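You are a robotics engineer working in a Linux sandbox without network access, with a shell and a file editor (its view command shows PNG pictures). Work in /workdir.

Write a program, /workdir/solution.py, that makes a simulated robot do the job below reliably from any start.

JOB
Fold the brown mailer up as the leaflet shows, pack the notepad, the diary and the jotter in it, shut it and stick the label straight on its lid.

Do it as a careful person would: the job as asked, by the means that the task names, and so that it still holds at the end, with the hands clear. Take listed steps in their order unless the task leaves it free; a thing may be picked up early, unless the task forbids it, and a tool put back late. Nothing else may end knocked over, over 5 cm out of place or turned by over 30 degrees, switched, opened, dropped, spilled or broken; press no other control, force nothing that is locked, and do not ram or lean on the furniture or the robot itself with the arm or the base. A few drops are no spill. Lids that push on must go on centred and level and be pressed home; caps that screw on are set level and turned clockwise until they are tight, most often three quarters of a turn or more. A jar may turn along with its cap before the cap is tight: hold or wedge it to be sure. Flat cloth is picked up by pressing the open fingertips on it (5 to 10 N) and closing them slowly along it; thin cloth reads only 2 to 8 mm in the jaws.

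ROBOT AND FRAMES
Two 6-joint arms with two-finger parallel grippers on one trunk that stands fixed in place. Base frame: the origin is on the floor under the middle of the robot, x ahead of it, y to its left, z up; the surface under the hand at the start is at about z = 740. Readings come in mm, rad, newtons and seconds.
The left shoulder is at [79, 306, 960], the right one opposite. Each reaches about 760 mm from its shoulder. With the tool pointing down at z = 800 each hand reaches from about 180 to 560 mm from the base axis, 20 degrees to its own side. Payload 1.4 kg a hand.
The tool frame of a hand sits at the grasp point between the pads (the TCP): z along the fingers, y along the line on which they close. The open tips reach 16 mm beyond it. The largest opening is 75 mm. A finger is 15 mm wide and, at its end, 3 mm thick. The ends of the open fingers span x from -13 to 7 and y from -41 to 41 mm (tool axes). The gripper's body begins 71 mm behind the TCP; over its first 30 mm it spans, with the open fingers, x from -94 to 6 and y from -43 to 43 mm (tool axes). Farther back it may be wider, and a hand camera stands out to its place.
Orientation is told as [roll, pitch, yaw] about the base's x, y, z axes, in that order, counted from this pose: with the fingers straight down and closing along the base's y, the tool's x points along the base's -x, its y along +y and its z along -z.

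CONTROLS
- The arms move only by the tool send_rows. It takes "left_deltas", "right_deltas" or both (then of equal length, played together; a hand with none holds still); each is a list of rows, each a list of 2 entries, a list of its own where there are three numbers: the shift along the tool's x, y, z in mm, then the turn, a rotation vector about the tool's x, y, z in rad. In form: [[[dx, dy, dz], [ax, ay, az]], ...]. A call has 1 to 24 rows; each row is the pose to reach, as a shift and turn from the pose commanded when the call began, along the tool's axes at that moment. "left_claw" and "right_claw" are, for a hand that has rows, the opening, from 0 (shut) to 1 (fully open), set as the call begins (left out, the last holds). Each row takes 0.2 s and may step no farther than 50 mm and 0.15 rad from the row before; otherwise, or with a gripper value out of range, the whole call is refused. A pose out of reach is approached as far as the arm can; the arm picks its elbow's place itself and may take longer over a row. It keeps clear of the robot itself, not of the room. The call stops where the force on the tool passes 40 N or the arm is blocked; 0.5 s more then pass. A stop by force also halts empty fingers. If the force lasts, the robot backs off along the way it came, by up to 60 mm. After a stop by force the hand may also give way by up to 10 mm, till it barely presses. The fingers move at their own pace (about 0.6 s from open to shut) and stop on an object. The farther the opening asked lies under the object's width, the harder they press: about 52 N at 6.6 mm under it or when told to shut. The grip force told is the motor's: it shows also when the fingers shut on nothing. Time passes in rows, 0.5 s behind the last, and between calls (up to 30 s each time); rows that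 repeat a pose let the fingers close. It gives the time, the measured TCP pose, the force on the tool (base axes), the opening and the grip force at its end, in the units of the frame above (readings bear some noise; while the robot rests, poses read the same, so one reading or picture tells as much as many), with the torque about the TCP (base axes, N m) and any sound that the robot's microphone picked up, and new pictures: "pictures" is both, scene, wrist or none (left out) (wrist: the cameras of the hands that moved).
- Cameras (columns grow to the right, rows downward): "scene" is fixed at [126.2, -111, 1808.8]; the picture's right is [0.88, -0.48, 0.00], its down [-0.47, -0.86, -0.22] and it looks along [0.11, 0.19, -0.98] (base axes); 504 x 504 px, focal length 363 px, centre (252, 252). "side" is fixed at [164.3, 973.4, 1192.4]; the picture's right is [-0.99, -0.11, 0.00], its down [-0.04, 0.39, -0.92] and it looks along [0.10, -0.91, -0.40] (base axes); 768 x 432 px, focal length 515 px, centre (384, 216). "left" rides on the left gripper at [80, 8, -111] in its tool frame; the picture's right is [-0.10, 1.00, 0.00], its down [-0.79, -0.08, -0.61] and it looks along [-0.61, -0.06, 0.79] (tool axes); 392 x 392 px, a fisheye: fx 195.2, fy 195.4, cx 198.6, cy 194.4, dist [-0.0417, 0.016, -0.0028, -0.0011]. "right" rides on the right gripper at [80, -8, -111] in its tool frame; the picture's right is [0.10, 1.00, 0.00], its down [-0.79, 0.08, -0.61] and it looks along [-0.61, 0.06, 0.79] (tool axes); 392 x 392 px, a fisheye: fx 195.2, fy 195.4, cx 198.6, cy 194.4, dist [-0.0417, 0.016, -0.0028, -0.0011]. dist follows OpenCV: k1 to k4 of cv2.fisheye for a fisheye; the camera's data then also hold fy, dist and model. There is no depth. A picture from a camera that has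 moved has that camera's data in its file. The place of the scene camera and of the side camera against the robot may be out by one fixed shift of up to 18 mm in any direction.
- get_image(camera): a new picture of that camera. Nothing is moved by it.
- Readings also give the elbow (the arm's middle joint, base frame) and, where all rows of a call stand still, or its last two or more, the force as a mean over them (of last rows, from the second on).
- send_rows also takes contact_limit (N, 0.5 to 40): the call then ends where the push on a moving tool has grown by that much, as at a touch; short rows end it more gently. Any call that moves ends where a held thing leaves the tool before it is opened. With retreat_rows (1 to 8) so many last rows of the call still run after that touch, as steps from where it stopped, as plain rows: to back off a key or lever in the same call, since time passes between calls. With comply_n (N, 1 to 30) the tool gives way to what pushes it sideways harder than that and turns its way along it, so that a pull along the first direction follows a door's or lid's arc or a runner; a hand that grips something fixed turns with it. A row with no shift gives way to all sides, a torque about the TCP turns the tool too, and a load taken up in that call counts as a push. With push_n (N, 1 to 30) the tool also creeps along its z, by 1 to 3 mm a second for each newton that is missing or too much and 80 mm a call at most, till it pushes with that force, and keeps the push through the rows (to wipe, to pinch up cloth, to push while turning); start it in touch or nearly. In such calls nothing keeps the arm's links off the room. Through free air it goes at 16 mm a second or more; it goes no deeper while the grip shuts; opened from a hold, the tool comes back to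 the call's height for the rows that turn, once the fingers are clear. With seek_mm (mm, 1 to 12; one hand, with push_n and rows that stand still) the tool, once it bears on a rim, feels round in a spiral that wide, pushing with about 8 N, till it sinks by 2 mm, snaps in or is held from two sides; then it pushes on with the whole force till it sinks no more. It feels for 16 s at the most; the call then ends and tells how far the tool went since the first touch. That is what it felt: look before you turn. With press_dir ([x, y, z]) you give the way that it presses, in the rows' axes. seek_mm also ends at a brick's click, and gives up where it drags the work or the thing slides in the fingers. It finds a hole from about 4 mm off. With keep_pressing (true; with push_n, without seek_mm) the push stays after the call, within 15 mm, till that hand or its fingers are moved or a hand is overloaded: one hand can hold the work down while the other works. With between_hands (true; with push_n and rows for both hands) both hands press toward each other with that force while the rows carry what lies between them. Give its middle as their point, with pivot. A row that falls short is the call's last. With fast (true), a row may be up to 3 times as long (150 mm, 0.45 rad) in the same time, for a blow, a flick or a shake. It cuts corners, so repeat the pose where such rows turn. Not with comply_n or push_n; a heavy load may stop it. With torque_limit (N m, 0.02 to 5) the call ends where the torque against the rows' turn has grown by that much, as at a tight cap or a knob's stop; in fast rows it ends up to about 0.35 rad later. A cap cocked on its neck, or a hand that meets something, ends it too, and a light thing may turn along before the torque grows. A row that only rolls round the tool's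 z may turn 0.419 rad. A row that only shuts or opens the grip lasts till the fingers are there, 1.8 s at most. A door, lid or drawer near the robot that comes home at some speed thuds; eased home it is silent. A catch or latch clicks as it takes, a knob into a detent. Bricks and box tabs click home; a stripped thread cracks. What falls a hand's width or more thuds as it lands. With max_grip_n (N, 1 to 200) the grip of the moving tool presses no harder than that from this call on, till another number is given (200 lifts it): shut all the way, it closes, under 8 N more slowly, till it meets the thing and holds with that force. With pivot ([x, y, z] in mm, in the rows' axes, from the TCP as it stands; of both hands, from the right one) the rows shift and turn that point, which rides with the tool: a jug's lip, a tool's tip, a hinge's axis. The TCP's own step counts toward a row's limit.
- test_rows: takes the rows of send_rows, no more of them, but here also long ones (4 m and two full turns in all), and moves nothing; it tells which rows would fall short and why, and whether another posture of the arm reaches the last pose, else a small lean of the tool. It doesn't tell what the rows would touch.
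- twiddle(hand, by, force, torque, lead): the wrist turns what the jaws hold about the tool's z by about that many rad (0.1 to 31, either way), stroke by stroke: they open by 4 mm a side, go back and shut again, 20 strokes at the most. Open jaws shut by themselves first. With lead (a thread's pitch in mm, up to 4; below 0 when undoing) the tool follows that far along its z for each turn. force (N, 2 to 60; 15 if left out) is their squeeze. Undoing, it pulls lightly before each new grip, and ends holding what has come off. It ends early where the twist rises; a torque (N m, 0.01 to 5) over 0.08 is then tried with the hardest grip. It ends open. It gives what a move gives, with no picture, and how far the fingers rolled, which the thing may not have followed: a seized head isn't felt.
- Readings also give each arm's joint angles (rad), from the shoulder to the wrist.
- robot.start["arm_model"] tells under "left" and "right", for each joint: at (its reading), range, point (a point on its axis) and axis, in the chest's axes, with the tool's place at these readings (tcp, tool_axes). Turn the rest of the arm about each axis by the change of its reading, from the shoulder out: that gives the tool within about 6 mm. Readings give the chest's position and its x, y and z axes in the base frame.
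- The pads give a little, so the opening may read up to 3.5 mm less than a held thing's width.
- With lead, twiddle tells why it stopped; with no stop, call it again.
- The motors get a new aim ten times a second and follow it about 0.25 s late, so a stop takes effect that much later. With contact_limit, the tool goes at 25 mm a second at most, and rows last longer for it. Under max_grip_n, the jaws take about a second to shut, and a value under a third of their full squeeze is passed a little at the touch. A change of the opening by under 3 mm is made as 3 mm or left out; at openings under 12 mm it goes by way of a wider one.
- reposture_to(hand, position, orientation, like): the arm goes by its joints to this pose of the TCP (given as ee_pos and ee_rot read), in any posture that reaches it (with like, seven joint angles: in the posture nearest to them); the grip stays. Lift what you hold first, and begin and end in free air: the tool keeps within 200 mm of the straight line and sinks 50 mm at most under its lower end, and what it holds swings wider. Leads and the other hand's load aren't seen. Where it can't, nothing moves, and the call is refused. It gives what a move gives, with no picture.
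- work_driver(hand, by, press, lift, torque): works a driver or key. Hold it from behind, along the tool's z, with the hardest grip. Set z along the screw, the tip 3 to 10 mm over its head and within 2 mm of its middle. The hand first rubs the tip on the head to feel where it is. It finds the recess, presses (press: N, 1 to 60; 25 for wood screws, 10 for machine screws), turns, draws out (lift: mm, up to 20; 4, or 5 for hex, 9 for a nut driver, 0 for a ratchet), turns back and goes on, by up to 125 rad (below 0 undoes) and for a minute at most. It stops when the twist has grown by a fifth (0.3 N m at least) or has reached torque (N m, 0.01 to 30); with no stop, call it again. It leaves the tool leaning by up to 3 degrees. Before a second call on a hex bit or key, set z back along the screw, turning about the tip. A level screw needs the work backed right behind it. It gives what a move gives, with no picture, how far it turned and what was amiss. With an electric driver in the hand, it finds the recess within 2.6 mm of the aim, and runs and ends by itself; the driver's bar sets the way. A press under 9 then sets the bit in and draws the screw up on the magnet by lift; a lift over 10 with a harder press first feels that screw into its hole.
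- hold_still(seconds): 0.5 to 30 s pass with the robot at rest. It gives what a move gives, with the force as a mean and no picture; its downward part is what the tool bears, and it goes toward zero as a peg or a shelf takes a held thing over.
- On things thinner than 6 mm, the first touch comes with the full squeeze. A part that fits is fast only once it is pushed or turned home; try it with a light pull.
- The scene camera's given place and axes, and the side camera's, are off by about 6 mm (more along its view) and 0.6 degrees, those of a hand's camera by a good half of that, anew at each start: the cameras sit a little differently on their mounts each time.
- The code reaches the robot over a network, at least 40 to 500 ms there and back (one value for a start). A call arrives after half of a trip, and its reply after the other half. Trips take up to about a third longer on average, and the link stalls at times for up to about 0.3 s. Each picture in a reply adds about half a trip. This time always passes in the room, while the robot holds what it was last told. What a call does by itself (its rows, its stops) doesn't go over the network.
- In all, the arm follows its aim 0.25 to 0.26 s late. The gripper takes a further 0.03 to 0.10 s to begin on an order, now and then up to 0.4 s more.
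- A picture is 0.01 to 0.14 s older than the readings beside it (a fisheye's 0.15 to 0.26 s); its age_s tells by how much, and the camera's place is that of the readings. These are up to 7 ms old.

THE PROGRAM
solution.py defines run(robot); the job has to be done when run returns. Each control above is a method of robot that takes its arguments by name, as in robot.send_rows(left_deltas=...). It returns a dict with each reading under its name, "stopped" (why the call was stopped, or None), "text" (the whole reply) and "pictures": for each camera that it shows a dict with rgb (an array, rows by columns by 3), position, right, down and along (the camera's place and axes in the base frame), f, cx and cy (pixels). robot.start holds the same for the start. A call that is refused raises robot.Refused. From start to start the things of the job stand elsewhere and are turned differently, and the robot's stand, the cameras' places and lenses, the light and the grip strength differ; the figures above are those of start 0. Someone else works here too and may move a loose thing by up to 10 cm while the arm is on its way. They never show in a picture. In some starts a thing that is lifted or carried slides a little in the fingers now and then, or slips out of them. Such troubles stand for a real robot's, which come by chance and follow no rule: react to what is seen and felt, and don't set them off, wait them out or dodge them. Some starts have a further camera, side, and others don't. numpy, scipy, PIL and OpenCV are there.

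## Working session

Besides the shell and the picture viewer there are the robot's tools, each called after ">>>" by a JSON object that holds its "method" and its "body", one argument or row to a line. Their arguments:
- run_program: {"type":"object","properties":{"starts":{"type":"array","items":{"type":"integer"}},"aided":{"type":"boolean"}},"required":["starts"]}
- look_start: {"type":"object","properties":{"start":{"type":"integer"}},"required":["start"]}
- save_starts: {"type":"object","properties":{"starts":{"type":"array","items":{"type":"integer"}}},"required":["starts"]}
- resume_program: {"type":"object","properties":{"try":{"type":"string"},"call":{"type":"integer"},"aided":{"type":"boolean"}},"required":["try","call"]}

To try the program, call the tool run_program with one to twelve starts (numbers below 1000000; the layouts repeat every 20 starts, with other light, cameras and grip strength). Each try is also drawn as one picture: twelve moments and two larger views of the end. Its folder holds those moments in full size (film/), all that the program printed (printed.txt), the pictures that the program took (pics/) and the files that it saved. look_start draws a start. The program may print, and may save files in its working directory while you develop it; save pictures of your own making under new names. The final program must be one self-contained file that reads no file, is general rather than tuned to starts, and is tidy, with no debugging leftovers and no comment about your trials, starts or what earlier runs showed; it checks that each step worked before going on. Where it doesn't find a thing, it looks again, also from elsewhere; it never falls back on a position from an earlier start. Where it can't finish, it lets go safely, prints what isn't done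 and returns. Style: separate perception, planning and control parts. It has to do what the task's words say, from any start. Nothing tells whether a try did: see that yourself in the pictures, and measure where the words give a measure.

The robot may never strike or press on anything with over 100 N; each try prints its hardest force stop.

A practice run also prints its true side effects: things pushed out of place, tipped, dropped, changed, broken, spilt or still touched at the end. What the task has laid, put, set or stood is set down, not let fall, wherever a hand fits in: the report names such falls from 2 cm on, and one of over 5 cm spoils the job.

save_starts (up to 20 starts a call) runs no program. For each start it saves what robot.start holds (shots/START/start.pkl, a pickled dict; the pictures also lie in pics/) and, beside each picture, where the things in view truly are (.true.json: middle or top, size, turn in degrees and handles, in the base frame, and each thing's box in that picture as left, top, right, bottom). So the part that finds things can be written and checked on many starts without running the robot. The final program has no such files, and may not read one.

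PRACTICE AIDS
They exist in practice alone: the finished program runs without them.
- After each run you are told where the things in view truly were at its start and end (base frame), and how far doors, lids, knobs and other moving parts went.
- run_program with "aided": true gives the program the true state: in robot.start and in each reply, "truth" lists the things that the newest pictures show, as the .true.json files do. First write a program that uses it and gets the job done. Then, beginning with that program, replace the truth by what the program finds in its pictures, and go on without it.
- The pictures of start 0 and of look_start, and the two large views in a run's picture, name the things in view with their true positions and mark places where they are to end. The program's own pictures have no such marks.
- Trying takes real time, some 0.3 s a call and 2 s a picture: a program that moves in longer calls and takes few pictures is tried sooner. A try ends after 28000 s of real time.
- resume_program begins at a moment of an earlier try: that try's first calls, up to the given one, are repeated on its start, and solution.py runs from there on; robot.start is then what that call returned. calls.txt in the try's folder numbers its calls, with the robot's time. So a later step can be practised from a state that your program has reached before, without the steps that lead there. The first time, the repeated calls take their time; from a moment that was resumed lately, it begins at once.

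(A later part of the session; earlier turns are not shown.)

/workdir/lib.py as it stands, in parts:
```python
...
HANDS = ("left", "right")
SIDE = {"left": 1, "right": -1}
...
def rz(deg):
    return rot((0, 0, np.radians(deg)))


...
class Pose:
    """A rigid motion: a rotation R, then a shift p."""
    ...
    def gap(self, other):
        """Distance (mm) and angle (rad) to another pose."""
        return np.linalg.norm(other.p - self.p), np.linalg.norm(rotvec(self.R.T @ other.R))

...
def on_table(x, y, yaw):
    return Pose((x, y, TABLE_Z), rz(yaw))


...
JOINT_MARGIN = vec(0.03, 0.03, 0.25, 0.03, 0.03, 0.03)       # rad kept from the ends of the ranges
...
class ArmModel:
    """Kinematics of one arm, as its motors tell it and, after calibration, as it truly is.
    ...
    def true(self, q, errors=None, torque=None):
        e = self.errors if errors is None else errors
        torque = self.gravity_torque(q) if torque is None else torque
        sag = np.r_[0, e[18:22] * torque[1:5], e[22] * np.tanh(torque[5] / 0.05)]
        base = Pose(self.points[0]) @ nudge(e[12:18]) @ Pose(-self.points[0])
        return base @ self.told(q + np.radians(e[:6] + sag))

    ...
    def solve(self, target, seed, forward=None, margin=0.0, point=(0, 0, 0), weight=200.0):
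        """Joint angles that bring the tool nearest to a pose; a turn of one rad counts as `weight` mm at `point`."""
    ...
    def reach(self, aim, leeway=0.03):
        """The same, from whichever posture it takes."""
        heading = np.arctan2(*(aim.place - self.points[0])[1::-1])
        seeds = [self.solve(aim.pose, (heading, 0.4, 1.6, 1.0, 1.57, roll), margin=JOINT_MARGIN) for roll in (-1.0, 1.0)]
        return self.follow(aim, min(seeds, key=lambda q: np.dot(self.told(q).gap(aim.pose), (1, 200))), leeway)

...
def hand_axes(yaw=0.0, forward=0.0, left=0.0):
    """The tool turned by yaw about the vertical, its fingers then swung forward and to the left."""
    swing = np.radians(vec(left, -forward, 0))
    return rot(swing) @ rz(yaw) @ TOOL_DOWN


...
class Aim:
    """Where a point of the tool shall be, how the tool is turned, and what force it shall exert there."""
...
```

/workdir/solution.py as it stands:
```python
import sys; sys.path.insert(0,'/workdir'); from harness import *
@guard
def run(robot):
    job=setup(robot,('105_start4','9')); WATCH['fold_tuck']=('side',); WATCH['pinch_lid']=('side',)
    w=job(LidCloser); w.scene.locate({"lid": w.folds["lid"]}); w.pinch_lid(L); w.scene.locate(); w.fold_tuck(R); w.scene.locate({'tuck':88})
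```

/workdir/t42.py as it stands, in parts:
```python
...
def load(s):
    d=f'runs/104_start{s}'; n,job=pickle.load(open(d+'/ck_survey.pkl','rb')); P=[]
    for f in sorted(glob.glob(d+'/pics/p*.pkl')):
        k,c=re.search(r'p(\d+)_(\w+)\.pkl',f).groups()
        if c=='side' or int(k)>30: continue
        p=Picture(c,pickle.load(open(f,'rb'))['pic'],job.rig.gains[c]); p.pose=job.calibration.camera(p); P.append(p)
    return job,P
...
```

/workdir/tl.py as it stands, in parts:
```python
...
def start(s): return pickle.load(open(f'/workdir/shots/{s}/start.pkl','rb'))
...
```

View /workdir/v/a.png

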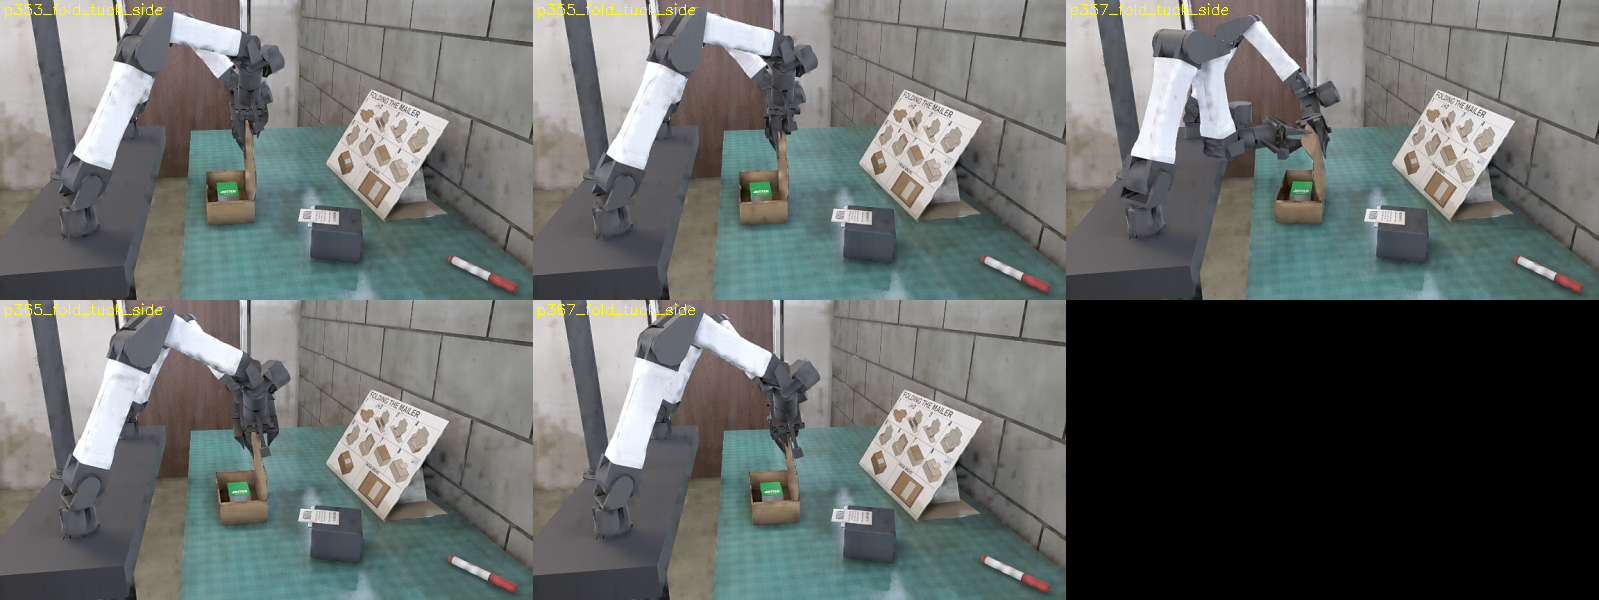

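```bash
cd /workdir && ls runs | grep -E '^09' ; grep -n "tuck" -A22 src_ctx9/*.py | grep -v '^--' | sed -n 1,10p >/dev/null; for r in 089 090 091 092; do echo "== $r"; ls runs/${r}*/ | tr '\n' ' '; done; cat runs/091*/solution.py | head -60; ./lg 091 40
```

```text
090_start15
091_start15
092_start15
093_start15
094_start15
095_start15
096_start15
097_start15
098_start15
099_start15
== 089
calls.txt ck ck_tuck.pkl film film.png log.txt pics printed.txt solution.py == 090
calls.txt ck ck_shut.pkl ck_tuck.pkl ck_wings.pkl film film.png log.txt pics printed.txt solution.py == 091
calls.txt ck ck_tuck.pkl film film.png log.txt pics printed.txt solution.py == 092
calls.txt ck ck_shut.pkl ck_tuck.pkl ck_wings.pkl film film.png log.txt pics printed.txt solution.py import sys
sys.path.insert(0,'/workdir')
from harness import *
@guard
def run(robot):
    job,rec=setup(robot,('089',219)); rig=job.rig
    A=job.aim; here=job.here; L,R='left','right'
    job.fold_tuck(R); job.locate(); ck(job,'tuck')
    assert job.folds['tuck']>60
    job.fold_wing(R); job.leave_lid(L); job.locate()
    job.fold_wing(L); job.leave_lid(R); job.leave_lid(L); job.locate(); ck(job,'wings')
    job.shut_lid(R); job.locate(); ck(job,'shut')
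#### 091_start15
resumed at 219 off 0.2
 [222] swept l [ 60.9 77.6 112. ] e[-3.4 -0.6 -3. ] r1 F[ 1.9 3.2 12.3] w2 | r [ 69.7 5.6 163.5] e[36.4 0.6 5.6] r8 F[1.3 0. 4.8] w63
 TRUE[223] swept [357.2 1. 0.5] ypr [-2.2 -0.1 -0.1] back=90 front=89 Lbe=90 Li=98 Lo=90 Lt=82 Lw=4 lid=2 tuck=28 | ~Lfe=90 Rbe=90 Rfe=90 Ri=96 Ro=90 Rt=83
 [224] squeezed l [ 61.4 77.9 112.2] e[-2.9 -0.3 -2.8] r2 F[-1.8 1.6 11. ] w2 | r [ 81.7 0.3 149.3] e[25.7 -4.7 6.3] r6 F[ 7.9 -0.3 1.8] w0
 TRUE[225] squeezed [356.2 1.4 0.5] ypr [-2.7 -0.1 0. ] back=91 front=89 Li=98 Lo=90 Lt=82 Lw=5 lid=2 Rt=83 tuck=26 | ~Lbe=90 Lfe=90 Rbe=90 Rfe=90 Ri=96 Ro=89
 TRUE[228] loc [343.9 -3.6 0.6] ypr [-4.7 -0.1 -0. ] back=91 front=89 Li=98 Lo=90 Lt=82 Lw=5 lid=1 Rt=83 tuck=19 | ~Lbe=90 Lfe=90 Rbe=90 Rfe=90 Ri=96 Ro=90
CK tuck 228
EXC AssertionError [('run', 9)]
 [228] at exc l [ 62.6 81.3 112.2] e[-10.6 -6.2 -2.8] r2 F[-3.8 0.5 11.2] w2 | r [ 78.7 8.3 214.9] e[26.4 -4.4 -0.1] r6 F[ 3.4 -0.6 -2.8] w64
 TRUE[231] exc ([344.0, -4.0, 742.0], -5.0, 0) back=91 front=89 Li=98 Lo=90 Lt=82 Lw=5 lid=1 Rt=83 tuck=19
```

```bash
cd /workdir && grep -n "def fold_tuck" -B32 -A62 lib_ctx9.py; cat runs/092*/solution.py; ./lg 092 | cut -c1-170 | head -30
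```

```text
1298-    def pinch_lid(self, hand):
1299-        rig = self.rig
1300-        rig.move({hand: [self.aim(hand, (20, 190, 170), (-30, 0, 50)), self.at_lid_edge(hand, 57, 165, z=125, tilt=66)]}, claws={hand: 40})
1301-        rig.move({hand: self.at_lid_edge(hand, 58, 78, z=115, tilt=71)}, speed=120)
1302-        rig.grip(hand, 0, 5, max_grip_n=200)
1303-        rig.move({hand: self.at_lid_edge(hand, 58, 78, (0, 0, -12), z=115, tilt=71)}, rest=1)
1304-
1305-    def fold_wing(self, hand):
1306-        """Swing the wing round with one finger, then squeeze it flat on the lid."""
1307-        rig, finger = self.rig, -32
1308-
1309-        def on(angle, push, gap, radius=31):
1310-            t = np.radians(angle)
1311-            radial, tangent = vec(-np.sin(t), np.cos(t), 0), vec(-np.cos(t), -np.sin(t), 0)
1312-            u, v, _ = vec(59, 97.5, 0) + radius * radial - gap * tangent
1313-            return self.at_lid_edge(hand, u, v, push * tangent, finger)
1314-
1315-        rig.move({hand: [self.at_lid_edge(hand, u, 168, finger=finger) for u in (40, 80)]}, claws={hand: -2 * finger})
1316-        rig.move({hand: self.at_lid_edge(hand, 80, 126, finger=finger)}, speed=120)
1317-        rig.move(self.braced(hand, [on(*step) for step in (
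1318-            (0, 0, 8), (25, 2, 5), (50, 2.5, 4), (75, 3, 3), (100, 3, 2), (125, 3, 2), (140, 3, 2))]), speed=80, rest=1)
1319-        self.note("swept")
1320-        rig.move(self.braced(hand, [self.at_lid_edge(hand, 56, 72)]), claws={hand: 0}, rest=5, max_grip_n=200)
1321-        self.note("squeezed")
1322-        rig.move({hand: self.at_lid_edge(hand, 56, 72, (0, 0, -8))}, rest=1)
1323-
1324-    def leave_lid(self, hand, opening=64):
1325-        rig = self.rig
1326-        rig.move({hand: rig[hand].aim.shifted(0, (0, 0, 0))})
1327-        rig.move({hand: [self.at_lid_edge(hand, 42, 78), self.at_lid_edge(hand, 38, 100), self.at_lid_edge(hand, 38, 165, z=130)]},
1328-                 claws={hand: opening}, speed=120)
1329-
1330:    def fold_tuck(self, hand):
1331-        """Swing the tuck flap over with one finger, then squeeze it flat on the lid."""
1332-        rig, finger, turn = self.rig, -32, (-90, 0, 45)
1333-
1334-        def at(u, z, force=(0, 0, 0), offset=finger):
1335-            return self.aim(hand, (u, -5, z), turn, force, TIP + (0, offset, 0))
1336-
1337-        def on(angle, push, gap, radius=42):
1338-            t = np.radians(angle)
1339-            radial, tangent = vec(-np.sin(t), 0, np.cos(t)), vec(-np.cos(t), 0, -np.sin(t))
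1340-            u, _, z = vec(59, 0, 173.5) + radius * radial - gap * tangent
1341-            return at(u, z, push * tangent)
1342-
1343-        def held(angle, radius=20):
1344-            hinge = Pose((59, 0, 173.5))
1345-            return self.aim(hand, (59, -5, 173.5 + radius), (-90, 0, 32), frame=self.box @ hinge @ Pose(R=ry(-angle)) @ hinge.inv())
1346-
1347-        rig.move({hand: [self.aim(hand, (20, 150, 230), (-90, 10, 50)), self.aim(hand, (50, 40, 245), (-90, 5, 45))]},
1348-                 claws={hand: 45})
1349-        rig.move({hand: held(0)}, speed=100)
1350-        rig.grip(hand, 0, 4, max_grip_n=200)
1351-        rig.move({hand: [held(angle) for angle in (30, 60, 82)]}, rest=1)
1352-        self.note("bent")
1353-        rig.move({hand: held(45)})
1354-        rig.grip(hand, 30, 2)
1355-        rig.move({hand: [held(45, 70), self.by(hand, on(45, 0, 25, 34), (0, 10, 25))]}, claws={hand: -2 * finger})
1356-        self.note("above")
1357-        rig.move(self.braced(hand, [on(*step) for step in (
1358-            (45, 0, 14, 34), (50, 3, 4, 34), (75, 7, 3, 32), (100, 7.5, 2, 30), (125, 7.5, 2, 30))]), speed=60, rest=1)
1359-        self.note("swept")
1360-        rig.move(self.braced(hand, [at(56, 143, (0, 0, -2), 0)]), claws={hand: 0}, rest=5, max_grip_n=200)
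1361-        self.note("squeezed")
1362-        rig.move({hand: [at(40, 150, offset=0), at(36, 170, offset=0), at(38, 215, offset=0)]}, claws={hand: 64}, speed=120)
1363-
1364-    def hold_rim(self, hand):
1365-        self.rig.move({hand: [self.aim(hand, (10, 170, 130), (0, 0, 60)), self.aim(hand, (15, 103, 90), (0, 0, 64))]},
1366-                      claws={hand: 0})
1367-        self.hold(hand, (15, 102, 64), (0, 0, 64), 18)
1368-
1369-    def shut_lid(self, hand):
1370-        """The fork's rear finger swings the lid down while its front finger steers the tuck flap in."""
1371-        rig, turn = self.rig, (-90, 0, 25)
1372-
1373-        def at(u, z, opening, force=(0, 0, 0)):
1374-            return self.aim(hand, (u, 10, z), turn, force, TIP + (0, opening / 2, 0))
1375-
1376-        def on(angle, radius, moment, gap=2.0):
1377-            t = np.radians(angle)
1378-            radial, tangent = vec(-np.sin(t), 0, np.cos(t)), vec(-np.cos(t), 0, -np.sin(t))
1379-            u, _, z = vec(59, 0, 59.5) + radius * radial - gap * tangent
1380-            return at(u, z, FULL_OPENING, moment / radius * tangent)
1381-
1382-        rig.move({hand: [self.aim(hand, (40, 150, 230), (-90, 0, 40)), at(72, 200, FULL_OPENING)]}, claws={hand: FULL_OPENING})
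1383-        rig.move({hand: on(0, 92, 0, 12)}, speed=120)
1384-        rig.move(self.braced(hand, [on(*step) for step in ((3, 92, 150, 6), (15, 88, 280, 3), (30, 82, 300), (48, 68, 300))]),
1385-                 speed=80, rest=1)
1386-        self.note("half")
1387-        rig.move(self.braced(hand, [at(12, 103, 54, (3, 0, -4))]), claws={hand: 54}, rest=2)
1388-        self.note("steered")
1389-        rig.move(self.braced(hand, [at(13, 93, 54, (4, 0, -6)), at(8, 82, 54, (3, 0, -9)), at(2, 70, 54, (0, 0, -10))]), speed=50, rest=1)
1390-        self.note("in")
1391-        rig.move(self.braced(hand, [at(-5, 70, FULL_OPENING, (-2, 0, -8))]), claws={hand: FULL_OPENING}, rest=1)
1392-        self.note("opened")
import sys
sys.path.insert(0,'/workdir')
from harness import *
@guard
def run(robot):
    job,rec=setup(robot,('089',219)); rig=job.rig
    A=job.aim; here=job.here; L,R='left','right'
    job.fold_tuck(R); job.locate(); ck(job,'tuck')
    assert job.folds['tuck']>60
    job.fold_wing(R); job.leave_lid(L); job.locate()
    job.fold_wing(L); job.leave_lid(R); job.leave_lid(L); job.locate(); ck(job,'wings')
    job.shut_lid(R); job.locate(); ck(job,'shut')
#### 092_start15
resumed at 219 off 0.2
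 [223] bent l [ 64. 78.1 112.4] e[-0.3 -0. -2.6] r1 F[ 0.7 1.2 11.5] w2 | r [ 41.3 3.6 175.2] e[ 2.1 -1.4 -1.1] r1 F[3.7 0.6 3.7] w2
 TRUE[224] bent [357. 0.9 1.4] ypr [-1.6 0.7 -0. ] back=90 front=89 Li=98 Lo=90 Lt=82 Lw=4 lid=2 Rt=83 tuck=80 | ~Lbe=90 Lfe=90 Rbe=90 Rfe=90 Ri=96 Ro=90
 [227] above l [ 63.4 78.3 112.4] e[-0.9 0.2 -2.6] r1 F[ 0.7 -0.7 10.6] w2 | r [ 51.5 -5.7 238.5] e[-1.1 -0.7 -1.7] r0 F[-7.7 -2.9 -2.7] w64
 TRUE[228] above [357.5 0.6 0.6] ypr [-1.3 0. -0. ] back=90 front=89 Lbe=90 Li=98 Lo=90 Lt=82 Lw=4 lid=1 tuck=40 | ~Lfe=90 Rbe=90 Rfe=89 Ri=96 Ro=90 Rt=83
 [229] swept l [ 62.4 78. 111.7] e[-1.9 -0.2 -3.3] r0 F[ 3.8 0.6 12.6] w2 | r [ 40.2 3.6 151.4] e[ 6.9 -1.4 -6.5] r1 F[-6.5 -1.5 4.6] w64
 TRUE[230] swept [358. -0. 0.9] ypr [-1. 0.4 -0. ] back=90 front=89 Li=98 Lo=90 Lt=82 Lw=4 lid=2 Rt=83 tuck=133 | ~Lbe=90 Lfe=90 Rbe=90 Rfe=89 Ri=96 Ro=90
 [231] squeezed l [ 63. 78.3 112.5] e[-1.3 0.1 -2.5] r0 F[-1. 0.9 10.5] w2 | r [ 56.3 5.5 144.9] e[0.3 0.5 1.9] r0 F[4.5 1.3 2.9] w12
 TRUE[232] squeezed [358.9 -0.4 0.7] ypr [-0.6 -0. -0. ] back=90 Lbe=90 Li=98 Lo=90 Lt=82 Lw=3 lid=2 Rt=83 tuck=160 | ~front=89 Lfe=90 Rbe=90 Rfe=89 Ri=96 Ro=90
 TRUE[235] loc [358.8 -0.4 0.5] ypr [-0.6 -0. -0. ] back=90 front=89 Lbe=90 Li=98 Lo=90 Lt=82 Lw=3 lid=1 tuck=88 | ~Lfe=90 Rbe=90 Rfe=89 Ri=96 Ro=90 Rt=83
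CK tuck 235
 [238] swept l [ 62.2 78.1 112.3] e[-2.1 -0.7 -2.7] r0 F[ 2.2 1.6 10.7] w2 | r [ 39.8 -75. 102. ] e[ 2.3 0. -1. ] r1 F[-6. -2.5 1.9] w64
 TRUE[239] swept [358.3 -0.4 0.6] ypr [-0.8 0. -0.1] Lbe=90 Li=98 Lo=90 Lt=82 Lw=3 lid=1 Ri=96 Ro=90 Rt=83 Rw=135 | ~back=90 front=89 Lfe=90 Rbe=90 Rfe=89 tuck=88
 [240] squeezed l [ 62.5 78.4 112.4] e[-1.8 -0.4 -2.6] r0 F[-0.7 0.3 11.2] w2 | r [ 56.8 -72.5 99.2] e[ 0.8 -0.5 -3.8] r1 F[ 5.4 -0.5 -0.2] w5
 TRUE[241] squeezed [355.1 0.3 0.5] ypr [-2.1 -0. -0.1] Lbe=90 Li=98 Lo=90 Lt=82 Lw=5 Ri=96 Ro=90 Rt=83 Rw=172 | ~back=90 front=89 Lfe=90 Rbe=90 Rfe=89 tuck=88
 TRUE[246] loc [356.1 1. 0.5] ypr [-2.8 -0.1 0. ] back=90 Lt=82 Lw=9 lid=1 Rfe=90 Ri=96 Ro=90 Rt=83 Rw=172 tuck=88 | ~front=90 Lbe=90 Lfe=90 Li=98 Lo=90 Rbe=90
 [249] swept l [ 41.2 75.7 102.3] e[ 3.6 0.7 -0.7] r1 F[-6.3 1.3 0.5] w64 | r [ 60.1 -71.3 97.8] e[-1.3 -0.1 -5.2] r1 F[ 2.3 -1.6 4.6] w5
 TRUE[250] swept [355.8 2.7 0.5] ypr [-3.2 -0. -0. ] Lbe=90 Li=98 Lo=90 Lt=82 Lw=140 lid=1 Ri=96 Ro=90 Rt=83 Rw=172 | ~back=90 front=90 Lfe=90 Rbe=90 Rfe=90 tuck=88
 [251] squeezed l [ 58.5 73.4 100. ] e[ 2.5 1.4 -3. ] r1 F[4.3 2.9 0.5] w5 | r [ 60.3 -71.6 97.4] e[-1.1 -0.4 -5.6] r1 F[1.3 0.4 4.7] w5
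 TRUE[252] squeezed [353.9 2.3 0.6] ypr [-2.3 -0. -0. ] Lbe=90 Li=98 Lo=90 Lt=82 Lw=172 Ri=96 Ro=90 Rt=83 Rw=172 | ~back=91 front=90 Lfe=90 Rbe=90 Rfe=90 tuck=88
 TRUE[259] loc [353.7 -1.7 0.4] ypr [-0.8 -0.1 0. ] Li=98 Lo=90 Lt=82 Lw=102 Rfe=90 Ri=96 Ro=90 Rt=83 Rw=103 | ~back=90 front=90 Lbe=90 Lfe=90 Rbe=90 tuck=88
CK wings 259
 [263] holding l [ 13.4 100.8 60.4] e[ 0.4 0.3 -4.5] r1 F[ 4. 0.7 11.7] w0 | r [ 34.9 -164.2 127.1] e[ 0.3 -0.7 -2.9] r0 F[-2. 0.3 0.6] w64
 TRUE[264] holding [353.6 -2.4 0.5] ypr [-0.8 -0.1 -0. ] back=90 Lbe=90 Li=94 Lo=90 Lt=86 Lw=102 Ri=96 Ro=90 Rt=83 Rw=103 | ~front=90 Lfe=90 Rbe=90 Rfe=90 tuck=88
 [267] half l [ 13.2 100.6 60.3] e[ 0.2 0.2 -4.5] r1 F[ 2.6 0.6 13. ] w0 | r [ -2.4 43.6 114.9] e[ 9.8 -1.4 -2.8] r2 F[5.6 2.8 1.2] w0
 TRUE[268] half [353.7 -2.3 0.4] ypr [-0.7 -0.1 0. ] back=91 front=90 Li=94 Lo=90 Lt=87 Lw=102 lid=50 Rt=83 Rw=103 tuck=87 | ~Lbe=90 Lfe=90 Rbe=90 Rfe=90 Ri=96 Ro=89
 [271] free l [ 12.3 154.3 91.2] e[-0.7 -0.1 0.1] r0 F[-0.8 -0.9 -2.5] w0 | r [-11.1 39.1 110.3] e[ 1.2 -5.9 -7.4] r2 F[2.5 1.6 1. ] w0
 TRUE[272] free [310.1 -6.3 0.6] ypr [ 8.1 -0.1 -0. ] back=91 front=90 Li=94 Lo=90 Lt=86 Lw=102 lid=28 Rt=83 Rw=103 tuck=87 | ~Lbe=90 Lfe=90 Rbe=90 Rfe=90 Ri=96 Ro=89
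 [273] lower l [ 13.7 155. 92. ] e[0.7 0.6 0.8] r0 F[-0.4 -0.2 -1.4] w0 | r [-19.4 38.2 101.9] e[-1.5 -6.8 -8. ] r2 F[1.9 1.3 0.6] w0
```

```bash
cd /workdir && cat dry.py && cat > t44.py <<'E'
import pickle,numpy as np
from lib import *
np.set_printoptions(precision=2,suppress=True,linewidth=200)
st=pickle.load(open('shots/4/start.pkl','rb'))
M={h:ArmModel(st,h) for h in HANDS}
print(M['left'].low,M['left'].high)
for h in HANDS:
  s=SIDE[h]
  for bx,by in ((360,-10),(360,40),(360,80),(340,0),(380,0)):
    box=on_table(bx,by,0)
    for flip in (1,-1):
      out=[]
      for tilt in (40,50,56,62,68,72,78):
        ok=0
        for (u,v,z) in ((58,78,112),(80,140,103),(30,72,103)):
            R=hand_axes(0,0,-s*tilt)@rz(s*90*flip)
            ok+=M[h].reach(Aim(box((u,s*v,z)),R)) is not None
        out.append(ok)
      print(h,bx,by,flip,out)
E
python3 t44.py
```

```text
"""offline dry run: ideal world, real planning + kinematics"""
import sys,pickle,inspect,time,tl,lib
from lib import *
np.set_printoptions(precision=0,suppress=True,linewidth=200)
SURV=pickle.load(open('surveys.pkl','rb'))
class Flat:
    def __init__(s,y0): s.y0=y0
    def room(s,p): return np.minimum(np.minimum(660-p[...,0],s.y0+540-p[...,1]),p[...,0]-200)
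class FRobot:
    def __init__(s,st): s.start=st
LOG=[]
def names(): return [f.function for f in inspect.stack(0)[2:] if f.function not in('move','grip','<lambda>','repeat','fold','attempt','travel','touch','hold','press','lift_off','one','<module>','<genexpr>','<listcomp>')]
def send(rig,plan,claws,options):
    plan=rig._split_long_rows(plan); nm=names(); rig.calls=getattr(rig,'calls',0)+1+len(next(iter(plan.values())))//25
    for h,rows in plan.items():
        a=rig[h]
        if h in claws: a.width=56 if claws[h]==0 and nm[0]=='fetch' else claws[h]
        for r in rows: LOG.append((nm,h,r,a.width,dict(rig.scene.books),rig.scene.box))
        a.aim,a.aim_q,a.slack,a.command=rows[-1]; a.q=a.aim_q
    if nm[0]=='lock_side': rig.clicks+=1
Rig._send=send
def locate(s,expected=None): s.folds={**s.folds,**(expected or {})}; s.rig.looks+=1
Scene.locate=locate; Scene.look=lambda s,*c:[None]
Worker.pinches=lambda s,h,n=1:True
def psight(s,b,p=None):
    if not p: s.look_at(LEFT,s.scene.books[b].p)
    return True
Packer.sight=psight
def packed(s,b,l):
    s.rig.move({LEFT: s.in_box(0, -25, 215, 130)}); s.scene.books[b]=Pose((9999,0,0)); return True
Packer.lies_packed=packed
Labeller.sight=lambda s:s.look_at(RIGHT,s.scene.label.p)
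Labeller.held_label=lambda s,hold:Pose()
Labeller.check=lambda s:None
_rep=Worker.repeat
def rep(s,what,hand,act,done,expected=None,tries=3): act(); s.scene.locate(expected)
Worker.repeat=rep
def world(k,jit=None):
    T=tl.truth(k); st=tl.start(k); rig=Rig(FRobot(st)); sc=Scene(rig); rig.scene=sc; rig.looks=0
    sc.box=tl.mpose(T); sc.label=Pose(T['label']['centre'],rz(T['label']['yaw']+90)); sc.label.p[2]=815
    sc.books={b:Pose((*T[b]['centre'][:2],756),rz(T[b]['yaw'])) for b in BOOKS}
    sc.table=SURV[k][3] if k in SURV else Flat(sc.box.p[1])
    w=Worker(rig,sc)
    for h in HANDS: w.step_aside(h)
    return rig,sc
def one(k,verbose=False,only=None):
    LOG.clear(); rig,sc=world(k); S=Stations(sc); f=lambda P:f'({P.p[0]:.0f},{P.p[1]:.0f})'; b0=dict(sc.books); t0=time.time()
    out=[f'{k}: A{f(S.raising)} B{f(S.folding)} R{f(S.rolling)} P{f(S.packing)}']
    for name,W,step in STEPS[1:]:
        if only and step.__name__ not in only: continue
        try: step(W(rig,sc))
        except Failed as e:
            import traceback; out.append(f'FAIL {[t.name for t in traceback.extract_tb(e.__traceback__)][1:4]} {e}')
            for h in HANDS: rig[h].q=rig[h].model.at.copy(); rig[h].aim_q=rig[h].q.copy(); rig[h].aim=Aim(rig[h].tip(),rig[h].pose.R); rig[h].command=rig[h].model.told(rig[h].q)
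        if step.__name__=='make_room': out.append('slid '+' '.join(f'{b[0]}{f(b0[b])}>{f(sc.books[b])}' for b in BOOKS if sc.books[b] is not b0[b]))
    out.append(f'end{f(sc.box)}/{sc.box.yaw:.0f}')
    F=Block(sc.feeder,FEEDER); bad={}
    def note(k,v): bad[k]=min(bad.get(k,99),v)
    for nm,h,(aim,q,sl,cmd),w,books,box in LOG:
        m=rig[h].model; TP=m.true(q); P=TP(DENSE(w)); n=nm[0]+h[0].upper()
        if (d:=np.degrees(TP.gap(aim.pose)[1]))>3: note(n+':dev',-d)
        if h==RIGHT and nm[0]!='take' and (d:=F.distance(P).min())<8: note(n+':feeder',d)
        if h==LEFT and nm[0] not in('fetch','stow','slide','slide_one') and (d:=min(book_block(b).distance(P).min() for b in books.values()))<5: note(n+':book',d)
        c=cmd((85,8*SIDE[h],-118))
        if 778<c[2]<866 and c[0]<186 and abs(c[1])<470: note(n+':camx',c[0]-181)
        if (d:=ROBOT_PLATE.distance(P).min())<4: note(n+':plate',d)
        j=q+m.give(q,aim); mar=np.degrees(np.minimum(j-m.low,m.high-j))
        if mar.min()<0: note(n+f':J{mar.argmin()+1}',mar.min())
        low=P[P[:,2]<860]
        if len(low) and (d:=sc.table.room(low[low[:,0]>560]-np.outer(low[low[:,0]>560,2]-740,(0.25,0,0))).min(initial=99))<0 and h==RIGHT and nm[0] in('fold_ear','raise_side','lock_side') and k in SURV: note(n+':leaf',d)
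    print(' '.join(out),'|',' '.join(f'{k}={v:.0f}' for k,v in bad.items()),f'[{rig.calls} calls {rig.looks} looks {time.time()-t0:.0f}s]',flush=True)
    return rig,sc
_D={}
def DENSE(w):
    w=round(w)
    if w not in _D:
        P=hand_points(w); F=P[:32].reshape(8,4,3); o=[0,1,3,4,5,6,7,2,0]
        _D[w]=np.vstack([P]+[F[a]+(F[b]-F[a])*s for a,b in zip(o,o[1:]) for s in (.25,.5,.75)])
    return _D[w]
if __name__=='__main__':
    for k in map(int,sys.argv[1:]): one(k)
[-2.58 -1.54  0.03 -1.54  0.03 -2.06] [3.02 2.06 3.05 1.54 3.11 2.06]
left 360 -10 1 [3, 3, 3, 3, 3, 3, 3]
left 360 -10 -1 [3, 3, 3, 3, 3, 3, 2]
left 360 40 1 [3, 3, 3, 3, 3, 3, 3]
left 360 40 -1 [3, 3, 3, 3, 3, 3, 3]
left 360 80 1 [3, 3, 3, 3, 3, 2, 2]
left 360 80 -1 [3, 3, 3, 3, 3, 3, 3]
left 340 0 1 [3, 3, 3, 3, 3, 3, 3]
left 340 0 -1 [3, 3, 3, 3, 3, 3, 3]
left 380 0 1 [3, 3, 3, 3, 3, 3, 3]
left 380 0 -1 [3, 3, 3, 3, 3, 3, 3]
right 360 -10 1 [3, 3, 3, 3, 3, 3, 3]
right 360 -10 -1 [3, 3, 3, 3, 3, 3, 3]
right 360 40 1 [3, 3, 3, 3, 3, 3, 3]
right 360 40 -1 [3, 3, 3, 3, 2, 1, 1]
right 360 80 1 [3, 3, 3, 3, 3, 3, 3]
right 360 80 -1 [1, 1, 1, 1, 1, 1, 1]
right 340 0 1 [3, 3, 3, 3, 3, 3, 3]
right 340 0 -1 [3, 3, 3, 3, 3, 3, 3]
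right 380 0 1 [3, 3, 3, 3, 3, 3, 3]
right 380 0 -1 [3, 3, 3, 3, 3, 3, 3]
```

```bash
cd /workdir && ./lg 105_start15 | head; ./lg 105_start11 | head -40; cat > t45.py <<'E'
import pickle,glob,numpy as np
import harness
from lib import *
np.set_printoptions(precision=2,suppress=True,linewidth=200)
for st in (15,2):
    f=sorted(glob.glob(f'runs/105_start{st}/ck/*.pkl'),key=lambda s:int(s.split('/')[-1][:-4]))[-1]
    n,job=pickle.load(open(f,'rb'))
    for h in HANDS:
        a=job.rig[h]; m=a.model
        for x,y,z in ((480,300,200),(450,300,200),(450,300,170),(330,450,200),(450,170,200)):
            aim=Aim((x,y*SIDE[h],740+z),hand_axes())
            o=[]
            for w in (200,30,10):
                q=m.solve(aim.pose,a.aim_q,m.true,JOINT_MARGIN,aim.point,w); o.append(np.array(Pose(m.true(q)(aim.point),m.true(q).R).gap(Pose(aim.place,aim.R))))
            print(st,h,x,y,z,o,q,m.reach(aim,.35) is not None)
E
python3 t45.py
```

```text
#### 105_start15
== 0 survey @0
EXC Blocked the right hand cannot reach [ 480. -300. 940.] [('survey', 1314), ('look_round', 1326), ('route', 1051)]
 [34] at exc l [38 337 199] e[0 1 -1] F[-4 -0 -2] w0 | r [-57 -318 199] e[-1 -1 -1] F[-5 2 -2] w0
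 [38] exc (322,-11,8) ERR(9,2,0)
END
#### 105_start11
== 0 survey @0
 offset [-2. 5.] 0.4 errs ['-3,-0,1', '-1,1,-0', '1,-1,-1', '-0,1,2']
 stations [315. 0.] [390. 0.] [400. 0.] [360. 0.]
== 1 make_room @38
 [41] slide_one diary [252. 271.] 30 moved 0 err -2,1,0
 [51] slide_one diary [284. 301.] 31 moved 2 err -3,2,1
 [54] slide_one notepad [523. 161.] 7 moved 1 err -4,-1,-1
 [67] slide_one notepad [525. 285.] 8 moved 0 err -3,-1,-0
== 2 place_blank @67
 [70] loc place_blank (309,-73,3)
 [82] loc place_blank (310,-22,5)
 [94] loc place_blank (312,-6,5)
== 3 raise_back_wall @94
 [101] loc pry_wing (312,-6,5)
 [111] loc raise_back_wall (312,-6,5) Lw=12
 [115] press/hold: right hand out of reach, approached as far as the arm can: row 7 (row 7: the arm would meet the robot's body; short by 6.0 mm and 0.017 rad)
 [119] back_off/raise_back_wall: right hand out of reach, approached as far as the arm can: row 1 (row 1: the arm would meet the robot's body; short by 20.0 mm and 0.0 rad)
 [122] loc raise_back_wall (315,-4,5) ERR(-1,-3,0)
 [124] touch/hold: stopped in row 2 (right hand): the force on the tool passed its limit at 46 N (the readings are from after the stop); the commanded pose is now the measured one
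 [131] loc raise_back_wall (301,-20,6)
 [135] press/hold: right hand out of reach, approached as far as the arm can: row 7 (row 7: the arm would meet the robot's body; short by 12.0 mm and 0.035 rad)
 [139] back_off/raise_back_wall: right hand out of reach, approached as far as the arm can: row 1 (row 1: the arm would meet the robot's body; short by 20.0 mm and 0.0 rad)
 [142] loc raise_back_wall (307,-13,6)
EXC Failed the back crease does not stay folded [('raise_back_wall', 1378)]
 [142] at exc l [183 189 131] e[2 2 1] F[0 -1 -3] w75 | r [-29 -1 1] e[0 0 0] F[-3 -4 19] w0
 [146] exc (307,-13,6)
END
15 left 480 300 200 [array([5.39, 0.04]), array([1.18, 0.05]), array([0.19, 0.06])] [0.   0.78 0.83 1.51 1.56 0.01] True
15 left 450 300 200 [array([0.01, 0.  ]), array([0., 0.]), array([0., 0.])] [0.   0.69 0.99 1.49 1.56 0.01] True
15 left 450 300 170 [array([0., 0.]), array([0., 0.]), array([0., 0.])] [0.   0.68 1.13 1.37 1.56 0.01] True
15 left 330 450 200 [array([0.01, 0.  ]), array([0., 0.]), array([0., 0.])] [-0.44  0.31  1.55  1.31  1.57 -0.43] True
15 left 450 170 200 [array([2.9 , 0.02]), array([0.46, 0.03]), array([0.03, 0.03])] [0.29 0.75 0.89 1.51 1.55 0.3 ] True
15 right 480 300 200 [array([7.98, 0.06]), array([2.5 , 0.08]), array([0.07, 0.08])] [-0.    0.76  0.86  1.51  1.59  0.  ] False
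15 right 450 300 200 [array([1.98, 0.01]), array([0.06, 0.02]), array([0.  , 0.02])] [-0.    0.68  1.    1.51  1.59  0.  ] True
15 right 450 300 170 [array([0.01, 0.  ]), array([0., 0.]), array([0., 0.])] [-0.    0.7   1.1   1.42  1.59  0.  ] True
15 right 330 450 200 [array([0.01, 0.  ]), array([0., 0.]), array([0., 0.])] [-0.44  0.33  1.53  1.35  1.6  -0.43] True
15 right 450 170 200 [array([5.54, 0.04]), array([1.35, 0.05]), array([0.02, 0.06])] [0.28 0.73 0.92 1.51 1.59 0.29] False
2 left 480 300 200 [array([0.77, 0.01]), array([0.02, 0.01]), array([0.03, 0.01])] [ 0.    0.83  0.74  1.51  1.54 -0.02] False
2 left 450 300 200 [array([0., 0.]), array([0., 0.]), array([0., 0.])] [ 0.    0.66  1.03  1.39  1.54 -0.02] True
2 left 450 300 170 [array([0., 0.]), array([0.01, 0.  ]), array([0., 0.])] [ 0.    0.66  1.16  1.27  1.54 -0.02] True
2 left 330 450 200 [array([0.01, 0.  ]), array([0., 0.]), array([0., 0.])] [-0.44  0.3   1.56  1.22  1.55 -0.47] True
2 left 450 170 200 [array([0., 0.]), array([0., 0.]), array([0., 0.])] [0.29 0.77 0.85 1.46 1.53 0.27] True
2 right 480 300 200 [array([6.81, 0.05]), array([1.86, 0.07]), array([7.97, 0.09])] [-0.03  0.82  0.76  1.51  1.54  0.01] True
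2 right 450 300 200 [array([0.51, 0.  ]), array([0.06, 0.01]), array([0.02, 0.01])] [-0.03  0.71  0.95  1.51  1.54  0.01] True
2 right 450 300 170 [array([0.01, 0.  ]), array([0., 0.]), array([0., 0.])] [-0.03  0.71  1.08  1.39  1.54  0.01] True
2 right 330 450 200 [array([0., 0.]), array([0., 0.]), array([0., 0.])] [-0.47  0.34  1.52  1.32  1.55 -0.42] True
2 right 450 170 200 [array([4.2 , 0.03]), array([16.53,  0.08]), array([5.32, 0.05])] [0.25 0.78 0.83 1.51 1.53 0.3 ] False
```

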